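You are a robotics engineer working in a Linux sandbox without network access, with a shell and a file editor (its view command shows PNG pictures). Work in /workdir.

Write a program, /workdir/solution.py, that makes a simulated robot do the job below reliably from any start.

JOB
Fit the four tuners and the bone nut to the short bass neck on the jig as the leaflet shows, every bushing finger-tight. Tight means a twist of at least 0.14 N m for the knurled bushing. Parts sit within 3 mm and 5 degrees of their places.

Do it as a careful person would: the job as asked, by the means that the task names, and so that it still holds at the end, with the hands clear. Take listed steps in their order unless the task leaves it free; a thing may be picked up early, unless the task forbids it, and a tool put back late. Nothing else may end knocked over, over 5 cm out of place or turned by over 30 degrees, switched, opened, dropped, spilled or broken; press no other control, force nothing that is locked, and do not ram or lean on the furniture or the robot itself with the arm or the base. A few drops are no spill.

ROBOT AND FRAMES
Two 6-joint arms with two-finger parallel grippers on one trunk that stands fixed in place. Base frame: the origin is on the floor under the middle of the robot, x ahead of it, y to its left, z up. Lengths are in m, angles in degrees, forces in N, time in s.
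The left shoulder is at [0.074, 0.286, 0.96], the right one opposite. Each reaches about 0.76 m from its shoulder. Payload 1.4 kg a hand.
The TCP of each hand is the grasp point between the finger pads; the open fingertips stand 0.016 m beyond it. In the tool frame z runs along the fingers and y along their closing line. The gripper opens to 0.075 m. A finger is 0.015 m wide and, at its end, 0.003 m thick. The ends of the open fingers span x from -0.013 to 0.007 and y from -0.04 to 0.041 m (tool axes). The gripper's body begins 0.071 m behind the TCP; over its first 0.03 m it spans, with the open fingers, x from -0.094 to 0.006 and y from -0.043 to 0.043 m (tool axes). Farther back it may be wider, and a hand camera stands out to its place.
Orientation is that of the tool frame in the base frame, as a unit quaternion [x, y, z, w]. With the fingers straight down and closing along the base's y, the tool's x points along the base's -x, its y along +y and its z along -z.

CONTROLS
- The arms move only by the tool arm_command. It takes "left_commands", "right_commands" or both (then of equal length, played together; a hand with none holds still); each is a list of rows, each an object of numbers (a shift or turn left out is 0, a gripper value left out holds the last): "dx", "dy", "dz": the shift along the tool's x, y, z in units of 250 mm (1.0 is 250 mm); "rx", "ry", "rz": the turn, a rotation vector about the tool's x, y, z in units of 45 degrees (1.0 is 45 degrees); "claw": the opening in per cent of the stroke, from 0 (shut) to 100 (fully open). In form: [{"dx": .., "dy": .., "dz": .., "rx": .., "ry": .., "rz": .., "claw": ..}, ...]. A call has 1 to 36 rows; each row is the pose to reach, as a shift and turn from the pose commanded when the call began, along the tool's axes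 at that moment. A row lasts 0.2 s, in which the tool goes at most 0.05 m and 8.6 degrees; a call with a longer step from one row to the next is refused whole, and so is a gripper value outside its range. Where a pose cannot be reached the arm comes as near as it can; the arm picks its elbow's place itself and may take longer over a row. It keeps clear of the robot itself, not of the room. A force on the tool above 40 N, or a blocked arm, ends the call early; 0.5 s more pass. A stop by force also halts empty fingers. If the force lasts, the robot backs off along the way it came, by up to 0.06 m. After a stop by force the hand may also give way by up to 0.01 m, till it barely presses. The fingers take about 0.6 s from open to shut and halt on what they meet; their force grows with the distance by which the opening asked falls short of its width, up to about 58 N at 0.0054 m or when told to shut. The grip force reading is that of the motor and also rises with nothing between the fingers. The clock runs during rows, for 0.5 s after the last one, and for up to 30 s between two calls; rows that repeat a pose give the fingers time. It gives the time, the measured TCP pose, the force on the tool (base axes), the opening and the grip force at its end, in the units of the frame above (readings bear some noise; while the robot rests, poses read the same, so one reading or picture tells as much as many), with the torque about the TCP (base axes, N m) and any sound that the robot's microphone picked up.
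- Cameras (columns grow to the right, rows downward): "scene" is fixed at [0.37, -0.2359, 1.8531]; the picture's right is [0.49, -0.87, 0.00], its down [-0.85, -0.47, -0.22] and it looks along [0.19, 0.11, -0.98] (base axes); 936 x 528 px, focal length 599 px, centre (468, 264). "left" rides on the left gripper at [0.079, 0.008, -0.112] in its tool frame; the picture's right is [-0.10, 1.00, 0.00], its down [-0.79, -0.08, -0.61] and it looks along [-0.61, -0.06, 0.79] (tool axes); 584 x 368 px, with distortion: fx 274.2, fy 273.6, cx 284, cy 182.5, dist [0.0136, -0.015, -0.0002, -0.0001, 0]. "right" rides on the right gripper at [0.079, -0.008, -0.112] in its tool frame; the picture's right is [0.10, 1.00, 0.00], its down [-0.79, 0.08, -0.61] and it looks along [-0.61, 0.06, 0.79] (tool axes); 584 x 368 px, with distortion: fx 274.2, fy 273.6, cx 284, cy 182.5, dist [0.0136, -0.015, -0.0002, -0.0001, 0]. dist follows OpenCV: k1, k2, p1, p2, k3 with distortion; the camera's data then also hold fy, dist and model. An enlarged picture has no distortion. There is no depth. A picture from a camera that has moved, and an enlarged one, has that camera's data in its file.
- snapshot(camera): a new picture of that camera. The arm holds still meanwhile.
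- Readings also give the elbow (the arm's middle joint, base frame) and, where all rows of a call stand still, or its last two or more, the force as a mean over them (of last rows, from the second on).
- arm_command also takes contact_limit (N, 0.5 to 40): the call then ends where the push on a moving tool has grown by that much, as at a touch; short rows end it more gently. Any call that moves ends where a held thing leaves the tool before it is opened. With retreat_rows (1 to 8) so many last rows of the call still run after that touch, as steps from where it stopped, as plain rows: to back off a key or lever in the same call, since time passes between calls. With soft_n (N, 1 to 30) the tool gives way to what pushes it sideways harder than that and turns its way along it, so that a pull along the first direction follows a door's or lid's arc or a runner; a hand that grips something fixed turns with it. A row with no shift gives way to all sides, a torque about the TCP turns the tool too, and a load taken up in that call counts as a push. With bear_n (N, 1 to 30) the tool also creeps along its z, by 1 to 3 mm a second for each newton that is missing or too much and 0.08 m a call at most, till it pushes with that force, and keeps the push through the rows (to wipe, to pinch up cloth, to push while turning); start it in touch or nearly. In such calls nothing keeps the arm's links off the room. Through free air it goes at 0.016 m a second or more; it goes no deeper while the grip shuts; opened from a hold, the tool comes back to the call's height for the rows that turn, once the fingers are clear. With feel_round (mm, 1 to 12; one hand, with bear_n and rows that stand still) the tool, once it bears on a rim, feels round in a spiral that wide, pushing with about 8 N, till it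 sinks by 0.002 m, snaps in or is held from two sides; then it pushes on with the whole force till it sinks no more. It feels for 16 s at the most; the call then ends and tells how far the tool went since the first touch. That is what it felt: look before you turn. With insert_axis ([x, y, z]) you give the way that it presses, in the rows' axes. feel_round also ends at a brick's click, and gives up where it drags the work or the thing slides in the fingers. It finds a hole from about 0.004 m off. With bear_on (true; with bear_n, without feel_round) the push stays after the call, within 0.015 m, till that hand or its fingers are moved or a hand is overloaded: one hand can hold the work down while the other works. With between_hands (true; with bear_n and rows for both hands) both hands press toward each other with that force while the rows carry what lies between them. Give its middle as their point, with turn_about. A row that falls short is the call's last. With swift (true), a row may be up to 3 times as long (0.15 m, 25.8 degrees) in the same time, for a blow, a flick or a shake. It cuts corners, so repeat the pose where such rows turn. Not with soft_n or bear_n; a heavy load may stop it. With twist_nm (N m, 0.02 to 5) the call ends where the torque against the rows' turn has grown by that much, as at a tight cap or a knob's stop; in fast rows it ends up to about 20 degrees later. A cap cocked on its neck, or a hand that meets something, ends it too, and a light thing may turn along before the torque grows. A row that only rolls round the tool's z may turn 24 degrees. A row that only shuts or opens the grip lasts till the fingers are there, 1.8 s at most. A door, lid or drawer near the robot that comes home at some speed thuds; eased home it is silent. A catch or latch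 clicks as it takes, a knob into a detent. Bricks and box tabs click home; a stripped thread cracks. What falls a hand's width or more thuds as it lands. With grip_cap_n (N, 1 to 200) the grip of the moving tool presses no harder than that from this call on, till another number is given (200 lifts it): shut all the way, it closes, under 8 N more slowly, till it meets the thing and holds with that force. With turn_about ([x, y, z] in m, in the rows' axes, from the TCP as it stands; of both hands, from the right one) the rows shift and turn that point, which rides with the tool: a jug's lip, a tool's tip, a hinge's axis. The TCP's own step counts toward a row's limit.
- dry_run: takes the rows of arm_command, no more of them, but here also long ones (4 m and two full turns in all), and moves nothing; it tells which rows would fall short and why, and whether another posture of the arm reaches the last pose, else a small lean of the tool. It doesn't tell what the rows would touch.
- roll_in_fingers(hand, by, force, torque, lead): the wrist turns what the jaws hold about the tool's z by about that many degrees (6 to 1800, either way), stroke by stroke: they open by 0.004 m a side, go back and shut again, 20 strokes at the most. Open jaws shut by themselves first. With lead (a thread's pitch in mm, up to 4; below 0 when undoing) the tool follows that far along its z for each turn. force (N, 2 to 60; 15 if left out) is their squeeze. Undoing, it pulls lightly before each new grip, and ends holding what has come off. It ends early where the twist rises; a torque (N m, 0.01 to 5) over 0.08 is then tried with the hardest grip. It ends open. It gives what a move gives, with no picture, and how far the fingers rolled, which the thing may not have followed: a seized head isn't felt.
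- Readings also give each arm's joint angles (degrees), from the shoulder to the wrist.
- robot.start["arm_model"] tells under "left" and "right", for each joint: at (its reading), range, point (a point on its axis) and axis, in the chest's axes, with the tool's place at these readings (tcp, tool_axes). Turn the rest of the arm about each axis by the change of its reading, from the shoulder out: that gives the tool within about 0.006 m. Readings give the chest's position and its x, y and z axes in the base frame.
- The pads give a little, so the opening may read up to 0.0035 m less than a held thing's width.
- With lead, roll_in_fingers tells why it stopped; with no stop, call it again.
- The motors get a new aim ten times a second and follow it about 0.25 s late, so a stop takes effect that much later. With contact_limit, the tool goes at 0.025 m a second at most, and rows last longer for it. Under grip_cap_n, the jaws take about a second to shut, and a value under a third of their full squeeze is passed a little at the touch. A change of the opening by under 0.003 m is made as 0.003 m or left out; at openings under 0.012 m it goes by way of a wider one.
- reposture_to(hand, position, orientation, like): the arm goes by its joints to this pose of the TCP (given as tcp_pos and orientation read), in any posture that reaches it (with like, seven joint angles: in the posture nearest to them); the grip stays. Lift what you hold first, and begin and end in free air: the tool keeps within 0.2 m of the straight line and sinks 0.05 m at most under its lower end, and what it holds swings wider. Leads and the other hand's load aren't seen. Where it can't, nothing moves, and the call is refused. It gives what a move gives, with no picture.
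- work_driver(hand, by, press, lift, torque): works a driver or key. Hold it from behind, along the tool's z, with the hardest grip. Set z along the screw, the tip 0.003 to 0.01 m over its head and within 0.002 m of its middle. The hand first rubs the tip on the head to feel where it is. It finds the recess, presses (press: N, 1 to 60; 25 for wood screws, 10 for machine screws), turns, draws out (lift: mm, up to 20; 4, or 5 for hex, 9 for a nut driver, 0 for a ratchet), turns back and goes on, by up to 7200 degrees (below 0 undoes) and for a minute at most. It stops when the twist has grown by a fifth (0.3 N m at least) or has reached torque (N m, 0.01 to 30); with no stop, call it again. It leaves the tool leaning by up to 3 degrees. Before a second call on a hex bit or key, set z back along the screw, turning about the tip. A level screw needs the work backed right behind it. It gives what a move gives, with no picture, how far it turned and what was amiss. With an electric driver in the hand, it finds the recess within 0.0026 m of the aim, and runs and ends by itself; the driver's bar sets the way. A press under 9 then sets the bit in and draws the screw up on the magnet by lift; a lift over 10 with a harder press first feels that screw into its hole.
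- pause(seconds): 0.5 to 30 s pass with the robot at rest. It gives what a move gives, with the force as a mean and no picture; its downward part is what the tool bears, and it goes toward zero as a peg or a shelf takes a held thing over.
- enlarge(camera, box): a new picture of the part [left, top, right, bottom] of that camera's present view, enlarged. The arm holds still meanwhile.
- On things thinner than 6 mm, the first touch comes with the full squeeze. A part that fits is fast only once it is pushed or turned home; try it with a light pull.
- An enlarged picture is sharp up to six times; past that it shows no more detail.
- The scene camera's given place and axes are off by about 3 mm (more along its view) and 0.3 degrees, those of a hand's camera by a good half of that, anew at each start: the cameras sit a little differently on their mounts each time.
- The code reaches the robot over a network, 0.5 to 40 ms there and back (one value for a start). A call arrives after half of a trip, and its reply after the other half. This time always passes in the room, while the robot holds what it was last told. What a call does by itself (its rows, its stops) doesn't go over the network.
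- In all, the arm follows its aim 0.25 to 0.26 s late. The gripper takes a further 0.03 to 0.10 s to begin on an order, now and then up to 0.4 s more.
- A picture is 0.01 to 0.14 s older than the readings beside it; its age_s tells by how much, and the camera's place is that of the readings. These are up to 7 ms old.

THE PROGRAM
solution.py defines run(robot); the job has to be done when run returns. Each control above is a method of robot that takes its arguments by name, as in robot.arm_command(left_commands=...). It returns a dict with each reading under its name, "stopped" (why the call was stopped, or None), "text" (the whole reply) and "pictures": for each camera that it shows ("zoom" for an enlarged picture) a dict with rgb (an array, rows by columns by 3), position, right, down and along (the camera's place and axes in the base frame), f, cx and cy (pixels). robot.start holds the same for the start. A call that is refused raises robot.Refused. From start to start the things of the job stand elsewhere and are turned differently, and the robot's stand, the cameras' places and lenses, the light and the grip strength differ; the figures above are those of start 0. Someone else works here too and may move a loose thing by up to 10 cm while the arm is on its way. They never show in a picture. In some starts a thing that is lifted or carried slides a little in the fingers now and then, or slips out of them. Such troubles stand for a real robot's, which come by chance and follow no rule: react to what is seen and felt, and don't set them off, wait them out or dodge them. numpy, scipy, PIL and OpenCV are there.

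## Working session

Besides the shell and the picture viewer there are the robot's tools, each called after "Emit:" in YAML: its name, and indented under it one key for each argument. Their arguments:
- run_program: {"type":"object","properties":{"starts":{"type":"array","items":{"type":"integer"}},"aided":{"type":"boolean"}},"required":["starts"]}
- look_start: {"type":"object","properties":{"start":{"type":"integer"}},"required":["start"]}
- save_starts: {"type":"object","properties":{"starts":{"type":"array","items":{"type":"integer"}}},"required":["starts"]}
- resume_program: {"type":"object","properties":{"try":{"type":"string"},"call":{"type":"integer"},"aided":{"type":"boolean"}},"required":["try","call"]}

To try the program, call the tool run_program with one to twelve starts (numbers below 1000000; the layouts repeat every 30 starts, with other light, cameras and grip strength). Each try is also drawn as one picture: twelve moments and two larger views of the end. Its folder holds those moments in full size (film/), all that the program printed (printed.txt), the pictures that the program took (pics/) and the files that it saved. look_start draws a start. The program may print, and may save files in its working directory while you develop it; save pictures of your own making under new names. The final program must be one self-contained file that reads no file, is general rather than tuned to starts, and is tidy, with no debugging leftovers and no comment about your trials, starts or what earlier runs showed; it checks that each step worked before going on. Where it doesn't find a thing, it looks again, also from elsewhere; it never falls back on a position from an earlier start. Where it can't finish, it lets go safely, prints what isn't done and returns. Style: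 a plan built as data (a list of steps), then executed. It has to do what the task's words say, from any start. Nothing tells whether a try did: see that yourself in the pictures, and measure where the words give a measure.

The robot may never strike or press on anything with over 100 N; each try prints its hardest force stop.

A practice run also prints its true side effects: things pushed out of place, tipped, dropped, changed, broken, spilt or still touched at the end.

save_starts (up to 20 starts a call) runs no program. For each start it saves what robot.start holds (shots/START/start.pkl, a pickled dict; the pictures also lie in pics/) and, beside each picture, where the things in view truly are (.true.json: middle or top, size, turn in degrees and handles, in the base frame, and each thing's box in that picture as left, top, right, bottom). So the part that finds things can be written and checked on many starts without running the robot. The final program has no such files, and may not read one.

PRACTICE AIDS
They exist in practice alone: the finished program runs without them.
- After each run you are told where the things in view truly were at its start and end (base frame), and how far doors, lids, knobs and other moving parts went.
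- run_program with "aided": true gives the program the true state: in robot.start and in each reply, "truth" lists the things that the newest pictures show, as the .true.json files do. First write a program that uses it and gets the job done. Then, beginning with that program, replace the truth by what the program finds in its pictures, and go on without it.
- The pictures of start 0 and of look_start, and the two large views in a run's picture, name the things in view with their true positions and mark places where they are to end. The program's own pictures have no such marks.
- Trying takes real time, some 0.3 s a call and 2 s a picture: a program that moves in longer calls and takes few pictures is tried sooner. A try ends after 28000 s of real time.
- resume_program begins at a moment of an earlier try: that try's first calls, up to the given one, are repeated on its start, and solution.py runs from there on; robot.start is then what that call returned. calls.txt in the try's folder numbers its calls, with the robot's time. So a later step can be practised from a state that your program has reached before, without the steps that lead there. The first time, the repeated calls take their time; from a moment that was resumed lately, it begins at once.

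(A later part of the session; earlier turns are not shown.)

```bash
cd /workdir && cat src/65_neck.py src/70_rings.py src/90_plan.py
```

```text
# ---------------------------------------------------------------- the neck

NECK_MIDDLE = np.array([NECK_AXIS - 1, -297.0, 16.0]) * MM
HEAD_MIDDLE = np.array([0.0, -1.5 * PITCH, HEAD_BACK]) * MM
OVER_TIPS, OVER_THREADS = ((BOARD + top - CORK_TOP - HEAD_BACK) * MM for top in (POST_TOP, THREAD_TOP))


def neck_pinch(y, cant, lean):
    """The hand's pose on the neck, in its frame, and the width between the pads (mm).

    The closing line is canted, so that the far pad bears on the fretboard's edge and the near
    pad under the round back; the hand leans along the neck.
    """
    c, s = np.cos(cant * DEG), np.sin(cant * DEG)
    width = half_width(y) * c + (FRETBOARD - SLOT_FLOOR) * s + np.hypot(half_width(y) * c, 22 * s)
    edge = shift((NECK_AXIS + half_width(y)) * MM, y * MM, FRETBOARD * MM) @ turn("y", -cant)
    depth = 6 + 0.4 * max(0, 20 - cant)
    return edge @ shift(-width / 2 * MM) @ pinch(np.copysign(90, lean), abs(lean), -depth), width


def neck_over(goal, height, roll=0.0, pitch=0.0):
    """The neck with its head that high over its goal, and rolled and pitched about the head."""
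    return goal @ shift(*HEAD_MIDDLE) @ shift(z=height) @ turn("y", -roll) @ turn("x", pitch) @ shift(*-HEAD_MIDDLE)


def neck_leg(cell, neck, goal):
    """The best grip for the neck; where the arm falls short, the neck is carried rolled a little."""
    around, own = cell.relief(0.003, neck), Relief([neck], 0.004)
    best = Leg(np.inf)
    for arm, y, cant, lean in itertools.product(cell.arms, range(-330, -265, 15), range(0, 29, 2), range(-45, 50, 10)):
        grip, width = neck_pinch(y, cant, lean)
        hand, skin = neck.pose @ grip, hand_skin(round(width + 10) * MM)
        cost = ((y - NECK_MIDDLE[1] / MM) / 30) ** 2 + (cant / 22) ** 2 + (lean / 50) ** 2
        if cost > best.cost or cost + strain(arm, hand) >= best.cost:
            continue
        if around.headroom(apply(hand, skin)) < MM or own.headroom(apply(hand, skin[skin[:, 2] < -0.05])) < MM:
            continue
        cost += strain(arm, hand) + strain(arm, shift(z=0.07) @ hand)
        for roll in range(0, 15, 2):
            hands = [neck_over(goal, height, roll) @ grip for height in (OVER_TIPS + 0.01, OVER_THREADS * (roll > 2))]
            total = cost + (roll / 6) ** 2 + sum(strain(arm, hand) for hand in hands) / 2
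            if total < best.cost and around.headroom(apply(hands[1], skin)) > MM:
                best = Leg(total, arm, Hold(width - 0.5, width + 12, width + 14, 200), grip, goal, roll)
    if best.cost == np.inf:
        raise Setback("no arm can take the neck to the jig")
    return best


def take_neck(cell, neck, leg):
    arm, inward = leg.arm, leg.grip[:3, 2] * [1, 0, 1]

    def short_of_grip(distance):
        return neck.pose @ shift(*(-distance * inward / np.linalg.norm(inward))) @ leg.grip

    cell.travel(arm, arm.solve(short_of_grip(0.05)), width=leg.hold.opening * MM)
    if cell.refit(arm, [cell.look(arm)], [neck], spread(1, 0, 0, 0.2)) < 0.3:
        raise Setback("the neck is not where it was")
    arm.line(short_of_grip(0.025))
    arm.settle(short_of_grip(0.025), spread(2, 3, 2, 2))
    arm.line(short_of_grip(0.003))
    cell.look(arm)
    arm.settle(short_of_grip(0), spread(1.5, 1, 1.5, 1.2))
    arm.fingers(0, 6, grip_cap_n=200)
    if abs(arm.width / MM - leg.hold.width + 1) > 4:
        raise Setback("the fingers missed the neck")
    cell.loose.remove(neck)
    arm.hold(neck, MASS["neck"], NECK_MIDDLE)


def inspect_neck(cell, arm, sigma=spread(1, 1.5, 1, 0.4)):
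    """Looks how the neck lies in the fingers, and tells how high its head is over its seat."""
    views = [cell.look(arm, list(cell.fitted.values())), cell.close_up(apply(arm.held.pose, HEAD_MIDDLE))]
    if cell.refit(arm, views, [arm.held], sigma) < 0.3:
        raise Setback("the neck is not seen in the fingers")
    return apply(arm.held.pose, HEAD_MIDDLE)[2] - BENCH - (CORK_TOP + HEAD_BACK) * MM


def thread_neck(cell, arm, leg):
    """Starts the head's holes on the four posts."""
    for _ in range(4):
        for wider in (1, 1.1, 1.2, 1.4, 1.6):
            inspect_neck(cell, arm)
            entry = neck_over(leg.goal, OVER_TIPS - 0.003, leg.tilt, 1.0) @ inverse(arm.grip)
            if not arm.settle(entry, wider * spread(0.9, 5, 1.5, 0.5), apply(arm.grip, HEAD_MIDDLE), 0.013, 5):
                break
        arm.press(apply(arm.held.pose, HEAD_MIDDLE)[2] - apply(entry @ arm.grip, HEAD_MIDDLE)[2] + 0.01)
        depth = OVER_TIPS - inspect_neck(cell, arm)
        if 0.001 < depth < 0.006:
            arm.bear(0.006)
            depth = OVER_TIPS - inspect_neck(cell, arm)
        if depth > 0.005:
            return
        arm.rise(0.02)
    raise Setback("the neck does not go over the posts")


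def leave_neck(cell, arm, leg):
    """Opens the fingers and draws them off the neck the way they came."""
    inward = arm.pose()[:3, 2] * [1, 0, 1]
    neck = let_go(arm, leg.hold.release)
    neck.pose = leg.goal
    cell.loose.append(neck)
    arm.line(shift(*(-0.05 * inward / np.linalg.norm(inward))) @ arm.pose())


def fit_neck(cell, index):
    goal = seat(cell, "neck", index)
    neck = cell.loose_parts("neck", goal)[0]
    leg = neck_leg(cell, neck, goal)
    if not cell.take_turn(leg.arm):
        leg = neck_leg(cell, neck, goal)
        cell.take_turn(leg.arm)
    arm, lying = leg.arm, neck.pose
    take_neck(cell, neck, leg)
    for height in (0.025, CORK_TOP * MM + OVER_TIPS + 0.02):
        arm.line(shift(z=height) @ lying @ inverse(arm.grip))
        inspect_neck(cell, arm, spread(2, 3, 3, 1))
    arm.line(neck_over(goal, OVER_TIPS + 0.022, leg.tilt, 1.0) @ inverse(arm.grip))
    thread_neck(cell, arm, leg)
    if leg.tilt <= 2:
        arm.rise(-inspect_neck(cell, arm), pace=0.2)
        inspect_neck(cell, arm)
    leave_neck(cell, arm, leg)
    if not check_seat(cell, "neck", index):
        raise Setback("the neck does not sit in its place")
# ---------------------------------------------------------------- washers, bushings and the nut

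KNURL = HOLDS["bushing"][0]

# The twist that counts as tight, and the most that the joints' friction adds to its reading (N m).
TIGHT, FRICTION = 0.14, 0.1


def thread_on(cell, kind, index, lift):
    """Takes a ring, lowers it over a post to that far above its seat and lets it go."""
    goal = shift(z=lift) @ seat(cell, kind, index)
    arm, leg = fetch(cell, kind, goal)
    tips, threads = (BENCH + height * MM - goal[2, 3] for height in (TIPS, THREADS))
    insert(cell, arm, leg, tips, 0.006, spread(0.9, 3.5, 2.5, 4))
    arm.rise(-over_goal(arm, leg) - 0.002)
    if not has_sunk(cell, arm, leg, threads + 0.004):
        raise Setback(f"the {kind} does not go down its post")
    leave_fitted(cell, leg, index, 0.03)


def fit_washer(cell, index):
    thread_on(cell, "washer", index, 0.005)


def fit_bushing(cell, index):
    thread_on(cell, "bushing", index, 0)


def sweep(cell, arm, bushing, home):
    """The lean and the headings of the widest clockwise swing round a bushing; it has to begin at ease."""
    costs = np.roll(Planner(cell, bushing).costs(arm, home, KNURL, KNURL.release), len(YAWS) // 2, 0)
    swings = [(0, 0, 0, 0)]
    for (lean, *_), column in zip(KNURL.grips, costs.T):
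        for free, run in itertools.groupby(zip(YAWS[::-1] - 180, column[::-1]), lambda entry: entry[1] < 3.5):
            run = np.array(list(itertools.dropwhile(lambda entry: entry[1] > 2.7, run)))
            if free and len(run):
                swings.append((len(run) - run[:, 1].mean(), lean, run[0, 0], run[-1, 0]))
    return max(swings)


class Spanner:
    """Turns a bushing stroke by stroke, with the leaning hand swinging round the post."""

    def __init__(self, cell, index):
        self.cell, self.bushing, self.trim = cell, cell.fitted["bushing", index], np.zeros(3)
        self.home = seat(cell, "washer", index) @ shift(z=WASHER_THICK * MM)
        swings = {arm: sweep(cell, arm, self.bushing, self.home) for arm in cell.arms}
        self.arm = max(swings, key=swings.get)
        _, lean, first, last = swings[self.arm]
        self.angle = first - last
        if self.angle < 30:
            raise Setback("no arm has room to turn the bushing")
        # The more the hand leans, the less its pads reach past the knurl, so the further forward they go.
        yaws = np.linspace(first, last, int(self.angle / 7.2) + 2)
        self.grips = [pinch(yaw, lean, KNURL.corners[0], (45 - lean) / 7) for yaw in yaws]
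        self.prod = pinch((first + last) / 2, min(lean, 48), 0)

    @property
    def height(self):
        """How high the bushing stands over the washer."""
        return self.bushing.place[2] - self.home[2, 3]

    def look(self):
        anchors = [thing for thing in self.cell.fitted.values() if thing is not self.bushing]
        view = self.cell.look(self.arm, anchors)
        others = anchors + hand_parts(self.arm.pose(), self.arm.width) + [GROUND]
        guesses = [Thing("bushing", shift(z=z) @ self.home) for z in np.arange(0, 0.0075, MM)]
        fits = {guess: Fit([view], [guess], others, guess.place, spread(0.6, 2, 0.3, 0), (3, 1.5)) for guess in guesses}
        best = max(fits, key=lambda guess: fits[guess].quality)
        if fits[best].quality > 0.35:
            self.bushing.pose = shift(z=best.moved(fits[best].move).place[2] - self.home[2, 3]) @ self.home

    def swing(self, grips, trim=(0, 0, 0), **options):
        self.arm.follow([self.arm.solve(shift(*trim) @ self.bushing.pose @ grip) for grip in grips], **options)

    def straddle(self):
        """Lowers the open fingers round the bushing, in the middle of the swing."""
        arm, grip = self.arm, self.grips[len(self.grips) // 2]
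        self.cell.take_turn(arm)
        self.cell.travel(arm, arm.lifted(arm.solve(self.bushing.pose @ grip), 0.028), width=KNURL.release * MM)
        self.look()
        arm.settle(shift(z=0.028) @ self.bushing.pose @ grip, spread(2.5, 10, 2, 3))
        arm.rise(apply(self.bushing.pose @ grip, PAD)[2] + 0.002 - apply(arm.pose(), PAD)[2])

    def lift_off(self):
        self.arm.fingers(KNURL.release * MM)
        self.arm.rise(0.028)
        self.arm.find_aim()

    def swing_back(self):
        """Opens and goes back to the first grip; each miss there trims the swings that follow."""
        turns = [np.linalg.norm(gap(self.bushing.pose @ grip, self.arm.pose())[3:]) for grip in self.grips]
        grips = self.grips[max(np.argmin(turns) - 1, 0)::-1]
        for _ in range(5):
            self.swing(grips, self.trim, width=KNURL.release * MM, wait=2)
            self.look()
            miss = self.arm.miss(self.bushing.pose @ self.grips[0], PAD)[0][:3]
            near = np.abs(miss).max() < 0.003
            self.trim = np.clip(self.trim + (0.4 if near else 0.8) * miss, -0.01, 0.01)
            if near:
                return
            grips = self.grips[1:3] + self.grips[3::-1]
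        raise Setback("the fingers do not get round the bushing")

    def level_neck(self):
        """Presses the head's near side down; a bushing that springs from the fingers can leave it raised."""
        spot = self.cell.jig.pose @ shift(-30 * MM, -1.5 * PITCH * MM, FACE * MM)
        self.cell.travel(self.arm, self.arm.lifted(self.arm.solve(spot @ self.prod), 0.02))
        self.arm.press(0.02, 0.035)
        self.arm.rise(0.03)

    def stroke(self, force, length=None):
        """Swings clockwise with that grip; tells the twist felt at the end, or None if the fingers came off."""
        arm, hard = self.arm, force > KNURL.force
        self.swing_back()
        if hard:
            arm.settle(self.bushing.pose @ self.grips[0], spread(1.1, 0.9, 3, 4), tries=5)
        with contextlib.suppress(Halt):
            self.swing(self.grips[1:length], (0, 0, -MM * hard), width=(KNURL.width - 7) * MM, wait=3, grip_cap_n=force)
            if -2.5 < arm.width / MM - KNURL.width < 0.7:
                return arm.moment[2] + np.cross(arm.pose()[:3, 3] - self.bushing.place, arm.force)[2]
        self.lift_off()
        self.level_neck()
        self.straddle()
        return None

    def is_tight(self):
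        """Short strokes with the hardest grip, till the bushing has twice borne the twist or runs freely."""
        twists = []
        for length in (5, 4, 3) * 3:
            twists.append(self.stroke(200, length) or TIGHT)
            if sum(twist > TIGHT + FRICTION for twist in twists) == 2:
                return True
            if max(twists) < 1.25 * FRICTION:
                break
        return False


def tighten(cell, index):
    """Runs a bushing down with long, light strokes and makes it tight with short, hard ones."""
    spanner, tight = Spanner(cell, index), False
    spanner.straddle()
    for _ in range(6 + int(3000 / spanner.angle)):
        free = spanner.stroke(KNURL.force) is not None
        spanner.bushing.pose = shift(z=-min(spanner.angle / 360 * MM, max(spanner.height, 0))) @ spanner.bushing.pose
        tight = (spanner.height < 0.3 * MM or not free) and spanner.is_tight()
        if tight:
            break
    spanner.lift_off()
    spanner.look()
    if not tight or spanner.height > 1.2 * MM:
        raise Setback("the bushing is not tight on its washer")


def fit_nut(cell, index):
    depth, tolerance = (FRETBOARD - SLOT_FLOOR) * MM, np.array([1.0 * MM, 0.4 * MM, 3.5 * MM, 2 * DEG, 2 * DEG, DEG])
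    arm, leg = fetch(cell, "nut", seat(cell, "nut", index))
    insert(cell, arm, leg, depth, depth, tolerance, NUT_GROPING)
    leave_fitted(cell, leg, index, 0.02)
# ---------------------------------------------------------------- the plan

Step = collections.namedtuple("Step", "name action index fits")
POSTS = range(4)
PLAN = ([Step(f"tuner {i + 1} in its pocket", fit_tuner, i, "tuner") for i in POSTS]
        + [Step("the neck over the posts", fit_neck, 0, "neck")]
        + [Step(f"washer {i + 1} on its post", fit_washer, i, "washer") for i in POSTS]
        + [step for i in POSTS for step in (Step(f"bushing {i + 1} on its post", fit_bushing, i, "bushing"),
                                            Step(f"bushing {i + 1} tight", tighten, i, None))]
        + [Step("the nut in its slot", fit_nut, 0, "nut")])
TRIES = 6


def stand_down(cell, arm):
    """Frees a hand after a setback: what it still holds goes back where it came from."""
    if arm.aim is not None and arm.holding():
        set_down(cell, arm, arm.taken_from)
    elif arm.aim is not None and np.abs(arm.q - FOLDED).max() > 5:
        let_go(arm, min(arm.width / MM + 12, STROKE / MM))
        withdraw(arm)
    if arm.aim is not None:
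        arm.find_aim()
    cell.park(arm)


def take_stock(cell, step):
    """Frees the hands and looks for everything anew, first in the seat that the step is to fill."""
    for arm in cell.arms:
        stand_down(cell, arm)
    cell.loose = []
    if cell.fitted and step.fits:
        check_seat(cell, step.fits, step.index)
    cell.survey()


def carry_out(cell, step):
    """Does a step, and tries again after a setback."""
    for attempt in range(TRIES):
        try:
            if attempt or not cell.fitted:
                take_stock(cell, step)
            if (step.fits, step.index) not in cell.fitted:
                step.action(cell, step.index)
            return True
        except (Setback, cell.robot.Refused) as trouble:
            print(f"{step.name}: {trouble}")
    return False


def run(robot):
    cell = Cell(robot)
    left = list(itertools.dropwhile(lambda step: carry_out(cell, step), PLAN))
    for arm in cell.arms:
        with contextlib.suppress(Setback, robot.Refused):
            stand_down(cell, arm)
    print("Not done: " + "; ".join(step.name for step in left) if left else "The job is done.")
```

```bash
cd /workdir && cat dev/dbg.py dev/e11.py dev/e16.py dev/lib.py dev/t119.py dev/t120.py dev/t96.py; cat dev/mock.py
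```

```text
import pickle, time, copy, os, traceback
np.set_printoptions(linewidth=200, suppress=True, precision=1)
LOG = []
class Spy:
    def __init__(s, robot):
        s.r, s.n, s.t, s.truth, s.start, s.Refused, s.last = robot, 0, 0.0, None, robot.start, robot.Refused, robot.start
    def __getattr__(s, name):
        def call(**k):
            s.n += 1
            r = getattr(s.r, name)(**k)
            if "time_s" in r: s.t = r["time_s"]; s.last = r
            if r.get("truth"): s.truth = r["truth"]
            t = r.get("text", "")
            if r.get("stopped") or "sound" in t.lower() or "heard" in t.lower():
                P("  !", r.get("stopped"), [l for l in t.split("\n") if "sound" in l.lower() or "heard" in l.lower()])
            return r
        return call
SPY = None
def P(*a):
    print("[%d %.0fs]" % (SPY.n, SPY.t), *a, flush=True, file=OUT)
OUT = None
def six(g): return np.r_[g[:3] / MM, g[3:] / DEG]
def pack(view):
    return dict(jpg=cv2.imencode(".jpg", view.rgb, [1, 95])[1], pose=view.pose.copy(), focal=view.focal, centre=view.centre, bend=view.bend)
def state(cell):
    ids = {id(t): k for k, t in cell.fitted.items()}
    return dict(scene_error=cell.scene_error.copy(), loose=[(t.kind, t.pose.copy()) for t in cell.loose], fitted={k: t.pose.copy() for k, t in cell.fitted.items()},
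        arms=[dict({k: copy.deepcopy(v) for k, v in a.__dict__.items() if k not in ("robot", "held")}, held=a.held and a.held.kind) for a in cell.arms])
def restore(cell, st):
    cell.loose = [Thing(*t) for t in st["loose"]]; cell.scene_error = st.get("scene_error", np.eye(4))
    cell.fitted = {k: Thing(k[0], p) for k, p in st["fitted"].items()}
    for a, d in zip(cell.arms, st["arms"]):
        a.__dict__.update(copy.deepcopy(d)); a.adrift = d.get("adrift", False)
        if a.held: a.held = Thing(a.held, a.pose() @ a.grip)
def note(cell, tag, arm=None, view=None, **k):
    LOG.append(dict(tag=tag, n=SPY.n, t=SPY.t, arm=arm and arm.name, view=view and pack(view), state=state(cell), truth=SPY.truth, **k))
SENDS = []
def dump(): pickle.dump(LOG, open("log.pkl", "wb")); pickle.dump(SENDS, open("sends.pkl", "wb"))
_send = Arm.send
def send(self, aims, width=None, hold=2, pace=1.0, **k):
    import sys
    d = dict(n=SPY.n + 1, side=self.side, q0=self.q.copy(), r0=self.reading.copy(), aim0=self.aim.copy(), aims=np.array(aims), load=self.load, held=self.held and self.held.kind, by=[sys._getframe(i).f_code.co_name for i in (1, 2, 3)], bias=self.bias.copy(), pace=pace, hold=hold)
    try: _send(self, aims, width, hold, pace, **k)
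    except Halt:
        P("  HALT", SPY.last["text"].replace("\n", " | ")[:int(os.environ.get("HL", 260))]); raise
    SENDS.append(dict(d, q1=self.q.copy(), r1=self.reading.copy(), t=SPY.t, width=self.width, force=SPY.last[self.name + "_ft_force"], moment=SPY.last[self.name + "_moment"]))
Arm.send = send
def resume(robot, table):
    """table: [(run, call)]; picks the entry whose joint readings match the start."""
    cell = begin(robot)
    if os.getcwd().startswith("/tmp/mock"): return None
    import glob
    best = None
    for run, n in table:
        L = pickle.load(open(glob.glob("/workdir/runs/%s*/log.pkl" % run)[0], "rb")); e = [e for e in L if e["n"] == n][-1]
        d = max(np.abs(d["reading"] - a.reading).max() for d, a in zip(e["state"]["arms"], cell.arms)) + abs(e["t"] - robot.start["time_s"])
        if best is None or d < best[0]: best = d, run, n, e
    d, run, n, e = best
    restore(cell, e.get("after", e["state"])); SPY.n = n
    for a in cell.arms: a.read(robot.start)
    cell.scene = View(robot.snapshot(camera="scene")["pictures"]["scene"]); SPY.n += 1
    P("resumed", run, n, "off %.2f" % d); return cell
_look, _refit, _close_up, _settle, _learn = Cell.look, Cell.refit, Cell.close_up, Arm.settle, Arm.learn
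_Fit = Fit.__init__
LASTFIT = []
def fit_init(self, *a, **k):
    _Fit(self, *a, **k); LASTFIT[:] = [self]
Fit.__init__ = fit_init
def look(self, arm, *a, **k):
    before, t0, hv = arm.pose() , time.process_time(), self.hand_view
    seen = []
    self.hand_view = lambda arm: seen.append(hv(arm)) or seen[0]
    try:
        view = _look(self, arm, *a, **k)
    finally:
        del self.hand_view
        f = LASTFIT[0]
        P("look", arm.name[0], six(gap(arm.pose(), before)), "q %.2f n %d cpu %.1f" % (f.quality, f.count, time.process_time() - t0), "el %.0f/%.0f c %.0f" % (arm.reading[2], arm.q[2], (arm.errors[TOOL_SHIFT] - arm.offset_slope @ arm.errors[:6])[0] / MM))
        note(self, "look", arm, seen[0])
    return view
def refit(self, arm, views, things, *a, **k):
    thing = things[0]; before = thing.pose
    q = _refit(self, arm, views, things, *a, **k)
    P(" refit", thing.kind, six(gap(thing.pose, before)), "q %.2f n %d" % (q, LASTFIT[0].count), "at", (apply(inverse(self.jig.pose), thing.place)) / MM)
    if LOG and LOG[-1]["n"] == SPY.n: LOG[-1]["after"] = state(self)
    return q
def close_up(self, place):
    view = _close_up(self, place); note(self, "zoom", None, view); return view
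def settle(self, target, tolerance, point=PAD, hover=None, tries=TRIMS):
    m = self.miss(target, point, hover)[0]
    n = _settle(self, target, tolerance, point, hover, tries)
    P(" settle", six(m), *(("->", six(self.miss(target, point, hover)[0]), n, "steps", "FAILED" * (n == tries)) if n else ()))
    return n
Cell.look, Cell.refit, Cell.close_up, Arm.settle = look, refit, close_up, settle
def begin(robot):
    global SPY, OUT
    SPY = Spy(robot); OUT = None if os.getcwd().startswith("/tmp/mock") else open("log.txt", "w")
    return Cell(SPY)
_leg, _fingers, _press = Planner.leg, Arm.fingers, Arm.press
def leg(self, goal):
    t0 = time.process_time(); l = _leg(self, goal)
    if l.cost == np.inf: P("LEG none", self.part.kind, self.part.place, slant(self.part.pose)); return l
    def d(T): return "%.0f,%.0f y%.0f l%.0f" % (T[0, 3] / MM, T[1, 3] / MM, np.arctan2(-T[0, 1], T[1, 1]) / DEG, 180 - slant(T))
    P("LEG", self.part.kind, l.arm.name, d(self.part.pose @ l.grip), "->", d(l.goal @ l.grip), "w", l.hold.width, "tilt", l.tilt, "last" if l.last else "stage", "cost %.1f cpu %.1f" % (l.cost, time.process_time() - t0))
    return l
def fingers(self, width, *a, **k):
    self.mock_width = MOCKW[0]
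    _fingers(self, width, *a, **k); P(" fingers %.1f -> %.1f  %.0f N" % (width / MM, self.width / MM, SPY.last[self.name + "_grip_force"]))
def press(arm, *a, **k):
    b = arm.pose(); _press(arm, *a, **k); P(" press", six(gap(arm.pose(), b)), "of %.1f" % (a[0] / MM), "F", SPY.last[arm.name + "_ft_force"], "part", arm.held and (arm.held.place - [0, 0, BENCH]) / MM)
MOCKW = [0]
_take = take
def take(cell, part, leg):
    MOCKW[0] = leg.hold.width * MM
    return _take(cell, part, leg)
Planner.leg, Arm.fingers, Arm.press = leg, fingers, press

_neck_leg = neck_leg
def neck_leg(cell, neck, goal):
    t0 = time.process_time(); l = _neck_leg(cell, neck, goal); g = l.grip; MOCKW[0] = l.hold.width * MM
    P("LEG neck", l.arm.name, "y %.0f cant %.0f lean %.0f roll %d width %.1f cost %.1f cpu %.1f" % (apply(g, PAD)[1] / MM, np.arctan2(g[0, 2], -g[2, 2]) / DEG, np.arcsin(g[1, 2]) / DEG, l.tilt, l.hold.width, l.cost, time.process_time() - t0))
    return l
_inspect_neck = inspect_neck
def inspect_neck(cell, arm, *a):
    h = _inspect_neck(cell, arm, *a)
    seat = cell.jig.pose @ shift(z=CORK_TOP * MM) @ shift(*HEAD_MIDDLE)
    P("  head", six(gap(arm.held.pose @ shift(*HEAD_MIDDLE), seat)), "w %.1f" % (arm.width / MM), "F", SPY.last[arm.name + "_ft_force"], "lag", arm.aim - arm.reading)
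    return h

_stroke, _straddle, _back = Spanner.stroke, Spanner.straddle, Spanner.swing_back
def straddle(self):
    MOCKW[0] = self.arm.mock_width = 0.02
    g = self.grips
    P("SWEEP", self.arm.name, "lean %.0f yaw %.0f..%.0f" % (180 - slant(g[0]), *[np.arctan2(-T[0, 1], T[1, 1]) / DEG for T in (g[0], g[-1])]))
    _straddle(self)
def swing_back(self):
    n = SPY.n; _back(self); self.m0 = six(self.arm.miss(self.bushing.pose @ self.grips[0], PAD)[0])[:3], (SPY.n - n) // 2
def stroke(self, force, length=None):
    arm = self.arm
    r = _stroke(self, force, length)
    P("STROKE f%d" % force, "short" if length else "long", "w %.1f" % (arm.width / MM), "start", *self.m0, "trim", self.trim / MM, "end", six(arm.miss(self.bushing.pose @ self.grips[:length][-1], PAD)[0])[:3], "h %.1f" % (self.height / MM), "twist", r and "%.2f" % r)
    if os.getcwd().startswith("/tmp/mock") and force == 200 and self.height < 1e-4: return 0.3
    return r
Spanner.stroke, Spanner.straddle, Spanner.swing_back = stroke, straddle, swing_back
_carry_out, _survey, _run = carry_out, Cell.survey, run
def print(*a, flush=False, file=None):
    import builtins
    if file is None and OUT is not None: P("PRINT", *a)
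    builtins.print(*a, flush=flush, file=file)
def carry_out(cell, step):
    P("STEP", step.name); note(cell, "step", step=step.name)
    r = _carry_out(cell, step); dump(); return r
def survey(self):
    try: _survey(self)
    finally: P("SURVEY", collections.Counter(t.kind for t in self.loose).most_common())
Cell.survey = survey
_panorama = Cell.panorama
def panorama(self):
    v = _panorama(self); note(self, "panorama", None, v); return v
Cell.panorama = panorama
_cs, _acc = check_seat, accept
def check_seat(cell, kind, index):
    r = _cs(cell, kind, index); P("ABOVE", kind, r, "q %.2f n %d" % (LASTFIT[0].quality, LASTFIT[0].count)); return r
def accept(cell, part, index):
    g = six(gap(part.pose, seat(cell, part.kind, index))); r = _acc(cell, part, index); P(" accept", part.kind, g, r); return r
def run_from(cell, first=0, last=None, skip=()):
    try:
        left = list(itertools.dropwhile(lambda step: carry_out(cell, step), [s for s in PLAN[first:last] if s.action not in skip]))
        for arm in cell.arms:
            with contextlib.suppress(Setback, SPY.Refused): stand_down(cell, arm)
        P("LEFT", [s.name for s in left]); note(cell, "end")
    except Exception:
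        traceback.print_exc()
    dump()
def run(robot):
    run_from(begin(robot))
def run(robot):
    run_from(begin(robot), skip=(tighten,))
def run(robot):
    cell = begin(robot)
    which = int(abs(robot.start["right_tcp_pos"][0] + robot.start["left_tcp_pos"][1]) * 1e4) % 4
    PLAN[:] = [s for s in PLAN if s.action is not tighten or s.index == which]
    run_from(cell)
import glob,pickle,json,time,sys
for _f in sorted(glob.glob('/workdir/src/*.py')): exec(compile(open(_f).read(),_f,'exec'))
from PIL import Image
from mont import mont
np.set_printoptions(linewidth=200,suppress=True,precision=2)
def truth(s): return json.load(open(f'/workdir/shots/{s}/pics/000_scene.true.json'))['things']
def overlay(view,things,others=(),k=1,crop=None,flip=False,spacing=4):
    im=view.rgb.clip(0,255).astype(np.uint8)
    im=cv2.resize(im,None,fx=k,fy=k,interpolation=cv2.INTER_CUBIC)
    e=Edges(view,list(things),list(others),spacing)
    if len(e.points):
        f,c=e.offsets(np.eye(4),2)
        for p,ff,cc in zip(view.project(e.points),f,c):
            col=(0,255,0) if cc>0.3 and abs(ff)<1 else (255,0,0) if cc>0.3 else (0,80,255)
            x,y=int(p[0]*k),int(p[1]*k); im[max(y-(k>1),0):y+1,max(x-(k>1),0):x+1]=col
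    if crop is not None: im=im[crop[1]*k:crop[3]*k,crop[0]*k:crop[2]*k]
    return np.ascontiguousarray(im[::-1,::-1] if flip else im)
def flat(view,z,x0,x1,y0,y1,res):
    X,Y=np.meshgrid(np.arange(x1,x0,-res),np.arange(y1,y0,-res),indexing='ij')
    return view.colours(view.project(np.stack([X,Y,np.full_like(X,z)],-1)),0.3).astype(np.uint8)
def from_truth(T):
    out=[]
    for t in T:
        c=t['centre'];n=t['name'];y=t['yaw']
        if n=='short bass neck': out.append(Thing('neck',standing(c[0],c[1],y+90)@shift(0.0175,0.2645)))
        if n=='bass tuner': out.append(Thing('tuner',standing(c[0],c[1],y+90)@shift(-0.0205)))
        if n=='washer': out.append(Thing('washer',standing(c[0],c[1],0,0.015)))
        if n=='knurled bushing': out.append(Thing('bushing',standing(c[0],c[1])))
        if n=='bone nut': out.append(Thing('nut',standing(c[0],c[1],y+90)))
    w=[t for t in out if t.kind=='washer']
    out.append(Thing('rest',standing(*w[0].place[:2],np.degrees(np.arctan2(*(w[0].place-w[-1].place)[[1,0]]))-90)))
    return out
BENCHT=Thing('bench',standing(0.6,0))
def unpack(d):
    v=View.__new__(View);v.rgb=cv2.imdecode(d['jpg'],1);v.size=np.array(v.rgb.shape[1::-1]);v.focal,v.centre,v.bend,v.pose,v.blurred=d['focal'],d['centre'],d['bend'],d['pose'].copy(),{}
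    return v
def cell_of(st):
    c=Cell.__new__(Cell);c.loose=[Thing(*t) for t in st['loose']];c.missed=[];c.scene_error=st.get('scene_error',np.eye(4));c.fitted={k:Thing(k[0],p) for k,p in st['fitted'].items()};c.arms=[]
    for d in st['arms']:
        a=Arm.__new__(Arm);a.__dict__.update(d);c.arms.append(a)
        if a.held: a.held=Thing(a.held,a.pose()@a.grip)
    return c
def log(run): return pickle.load(open(sorted(glob.glob(f'/workdir/runs/{run}*/log.pkl'),key=len)[0],'rb'))
def shown(e,k=1,crop=None,bare=False):
    c=cell_of(e.get('after',e['state']));v=unpack(e['view']);T=c.things+[a.held for a in c.arms if a.held]
    for a in c.arms:
        if a.name==e['arm']: v.pose=a.pose()@a.mount
        if a.mount is not None: T+=hand_parts(a.pose(),a.width)
    return overlay(v,[] if bare else T,[GROUND],k,crop,bool(e['arm']))
from lib import *
import sys
SEARCH['tuner']=(4,26)+SEARCH['tuner'][2:]
STEEL0=STEEL
for run,k in (('045_start164',2),('042_start19',1)):
    L=log(run); ps=[e for e in L if e['tag']=='panorama']; e=ps[k]; v=unpack(e['view']); c=cell_of(e['state'])
    c.loose=[]
    for kind in ('neck','rest'): c.loose+=c.find(v,kind,1)
    for only in (False,True):
      res=[]
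      for raised in (False,True):
        for shape in [k for k in TIPPED if 'tuner' in k]:
          m=Thing(shape,standing(0,0))
          if only: m.solids=m.solids[-1:]
          _mv=Thing.moved
          def mv(s,move):
              t=_mv(s,move); t.solids=s.solids; return t
          Thing.moved=mv
          for poses in c.sightings(v,m,raised):
            for r,(pose,score) in enumerate(poses[:6]):
                fit,p=c.examine(v,Thing(shape,pose))
                res.append((fit.quality,'%s r%d %s %s %.0f sl %.0f  score %.2f q %.2f n %d'%(raised,r,shape,(p[:3,3]/MM).round(),heading(p),slant(p),score,fit.quality,fit.count)))
          Thing.moved=_mv
      print(run,'only',only); 
      for q,s in sorted(res,reverse=True)[:6]: print('   ',s)
from lib import *
ims=[]
for run,k,shape,pose in (('045_start164',2,'tuner on its right',standing(.449,.233,-166)),('042_start19',1,'tuner on its left',standing(.639,.323,60,0.022))):
    L=log(run); ps=[e for e in L if e['tag']=='panorama']; e=ps[k]; v=unpack(e['view']); c=cell_of(e['state']); v0=unpack(ps[0]['view'])
    t=Thing(shape,pose); p=v.project(t.place).astype(int); crop=(p[0]-80,p[1]-70,p[0]+80,p[1]+70)
    fit=best_fit([v],[t],list(c.fitted.values())+[GROUND],t.place,spread(5,0,0 if k==2 else 10,8),scatter(t.place,spread(4,0,0 if k==2 else 10,8),3000),1.5,6); t=t.moved(fit.move); print(fit.quality,t.place,heading(t.pose),slant(t.pose))
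    ims.append(overlay(v,[],[],4,crop)); ims.append(overlay(v,[t],[GROUND],4,crop,spacing=2))
    d=np.abs(cv2.GaussianBlur(v.rgb,(0,0),1).astype(int)-cv2.GaussianBlur(v0.rgb,(0,0),1)).clip(0,80)*3
    ims.append(cv2.resize(d.astype(np.uint8)[crop[1]:crop[3],crop[0]:crop[2]],None,fx=4,fy=4))
mont(ims,'/tmp/a.png',3,0.85,list('abcdef'))
from lib import *
import sys
_ex=Cell.examine; _si=Cell.sightings; REC=[]; SC={}
def examine(self,view,thing):
    r=_ex(self,view,thing); REC.append((thing.kind.split()[0],r[0].quality,r[1],(r[0].quality-0.45)*r[0].count,SC[tuple(np.round(thing.place,5))])); return r
def sightings(self,*a):
    for poses in _si(self,*a):
        for p,s in poses: SC[tuple(np.round(p[:3,3],5))]=s
        yield poses
Cell.examine=examine; Cell.sightings=sightings
for d in sorted(sum((glob.glob('/workdir/runs/%s*/log.pkl'%a) for a in sys.argv[2:]),[]))[int(sys.argv[1])::2]:
    s=int(d.split('start')[1].split('/')[0])
    L=pickle.load(open(d,'rb')); P=[x for x in L if x['tag']=='panorama']
    if not P or P[0]['state']['fitted']: continue
    e=P[0]; T=from_truth(truth(s%30)); REC.clear(); t0=time.time()
    v=unpack(e['view']); c=cell_of(e['state']); c.take_note(v)
    out=[]; off=np.median([t.place-min([o for o in T if o.kind==t.kind],key=lambda o:np.linalg.norm(o.place-t.place)).place for t in c.loose],0)
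    for t in c.loose:
        o=min([o for o in T if o.kind==t.kind],key=lambda o:np.linalg.norm(o.place-t.place))
        g=gap(t.pose,o.pose); yaw=wrap(g[5]/DEG,PERIOD.get(t.kind,360 if t.kind in('neck','rest') else 1e-3))
        if np.linalg.norm(g[:3]-off)>0.008 or abs(yaw)>4: out.append('BAD %s %s %.0f'%(t.kind,np.round((g[:3]-off)/MM),yaw))
    T.append(Thing('jig',shift(*-off)@c.jig.pose))
    for k in ('jig','neck','rest','tuner','nut','bushing'):
        good={};bad=[0]; rev=[0]; ev={}
        for kind,q,p,evi,sc in REC:
            if kind!=k: continue
            o=min([o for o in T if o.kind==k],key=lambda o:np.linalg.norm(o.place+off-p[:3,3])); dd=np.linalg.norm(o.place+off-p[:3,3])
            if dd<0.009 and (k=='bushing' or abs(wrap(heading(p)-heading(o.pose),PERIOD.get(k,360)))<10): good[id(o)]=max(good.get(id(o),0),q*sc); ev[id(o)]=max(ev.get(id(o),0),evi)
            elif dd>0.02 and q>0.5: bad.append(q*sc)
        if k=='tuner':
            for o in T:
                if o.kind==k: rev.append(max([evi for kind,q,p,evi,_ in REC if kind==k and np.linalg.norm(o.place+off-p[:3,3])<0.02 and abs(wrap(heading(p)-heading(o.pose)))>10]+[0])-ev.get(id(o),0))
        out.append('%s %.2f/%.2f'%(k[:3],min(good.values()) if good else 0,max(bad))+(' m %.0f'%-max(rev[1:]) if k=='tuner' else ''))
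    print(d.split('/')[3],{k:c.lacking(k) for k in SEARCH if c.lacking(k)},' | '.join(out),flush=True)
"""Kinematic mock: perfect looks, ideal friction. usage: mock.py start..."""
import sys,pickle,os,numpy as np,time
G={'__name__':'sol'};exec(compile(open(os.environ.get('SOL','/workdir/solution.py')).read(),'/workdir/solution.py','exec'),G)
globals().update({k:v for k,v in G.items() if not k.startswith('__')})
class Robot:
    Refused=RuntimeError
    def __init__(s,n):
        s.start=pickle.load(open(f'/workdir/shots/{n}/start.pkl','rb'));s.r=dict(s.start,stopped=None,text='');s.aim={};s.t=0;s.n=n
    def put(s,h,q):
        side=1 if h=='right' else -1
        s.r[h+'_joint angles']=np.insert(q,2,0);s.r[h+'_tcp_pos']=chain(side,q)[0][:3,3];s.r['time_s']=s.t
    def reposture_to(s,hand,like,**k):
        s.aim[hand]=np.delete(like,2);s.put(hand,s.aim[hand]);s.t+=2;return dict(s.r)
    def arm_command(s,**k):
        for h in('left','right'):
            rows=k.get(h+'_commands')
            if not rows: continue
            assert len(rows)<=36
            side=1 if h=='right' else -1;T0=chain(side,s.aim[h])[0];q=np.delete(s.r[h+'_joint angles'],2);A=[a for a in CELL[0].arms if a.name==h][0]
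            prev=np.zeros(6)
            for r in rows:
                cur=np.array([r[a] for a in('dx','dy','dz','rx','ry','rz')]);assert np.linalg.norm((cur-prev)[:3])*.25<.05;prev=cur
                T=T0@motion(np.array([r[a] for a in('dx','dy','dz','rx','ry','rz')])*np.repeat([.25,45*DEG],3),np.zeros(3))
                aim=s.aim[h]=joints_for(side,T);s.t+=.2
                for _ in range(2): q=np.clip(q,aim-A.lead(q,1),aim-A.lead(q,-1))
                if 'claw' in r: s.r[h+'_grip_width']=max(r['claw']*.00075,getattr(A,'mock_width',0))
            s.put(h,q)
        s.t+=.5;return dict(s.r)
    def pause(s,seconds): s.t+=seconds;return dict(s.r)
CELL=[]
_init=Cell.__init__
def init(s,r): CELL[:]=[s];_init(s,r)
Cell.__init__=init
def survey(self):
    CELL[:]=[self]
    for a in self.arms: self.park(a)
    if self.fitted: return
    L=pickle.load(open(f'/workdir/dev/layouts.pkl','rb'))[self.robot.r.n if hasattr(self.robot.r,'n') else self.robot.n]
    self.loose=[Thing(*t) for t in L if t[0]!='jig'];self.fitted['jig',0]=[Thing(*t) for t in L if t[0]=='jig'][0]
def look(self,arm,*a,**k):
    if arm.mount is None: arm.errors[3]=float(os.environ.get('P','0').split(',')[-1 if arm.side>0 else 0]);arm.q=arm.reading+arm.nudge(arm.reading)
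    arm.mount=np.eye(4)
Cell.survey=survey;Cell.look=look;Cell.refit=lambda *a,**k:0.9;Cell.close_up=lambda *a:None;Spanner.look=lambda s:None;G["_cs"]=lambda c,k,i:G["accept"](c,[t for t in c.loose if t.kind==k][-1],i);G["LASTFIT"][:]=[type("F",(),dict(quality=1,count=1))]
if os.path.exists('/workdir/dev/mock_extra.py'): exec(open('/workdir/dev/mock_extra.py').read())
os.makedirs('/tmp/mock',exist_ok=True);os.chdir('/tmp/mock')
for n in sys.argv[1:]:
    t0=time.time();R=Robot(int(n));G['run'](R);print('mock',n,'sim %.0f s, cpu %.0f s'%(R.t,time.time()-t0))
```

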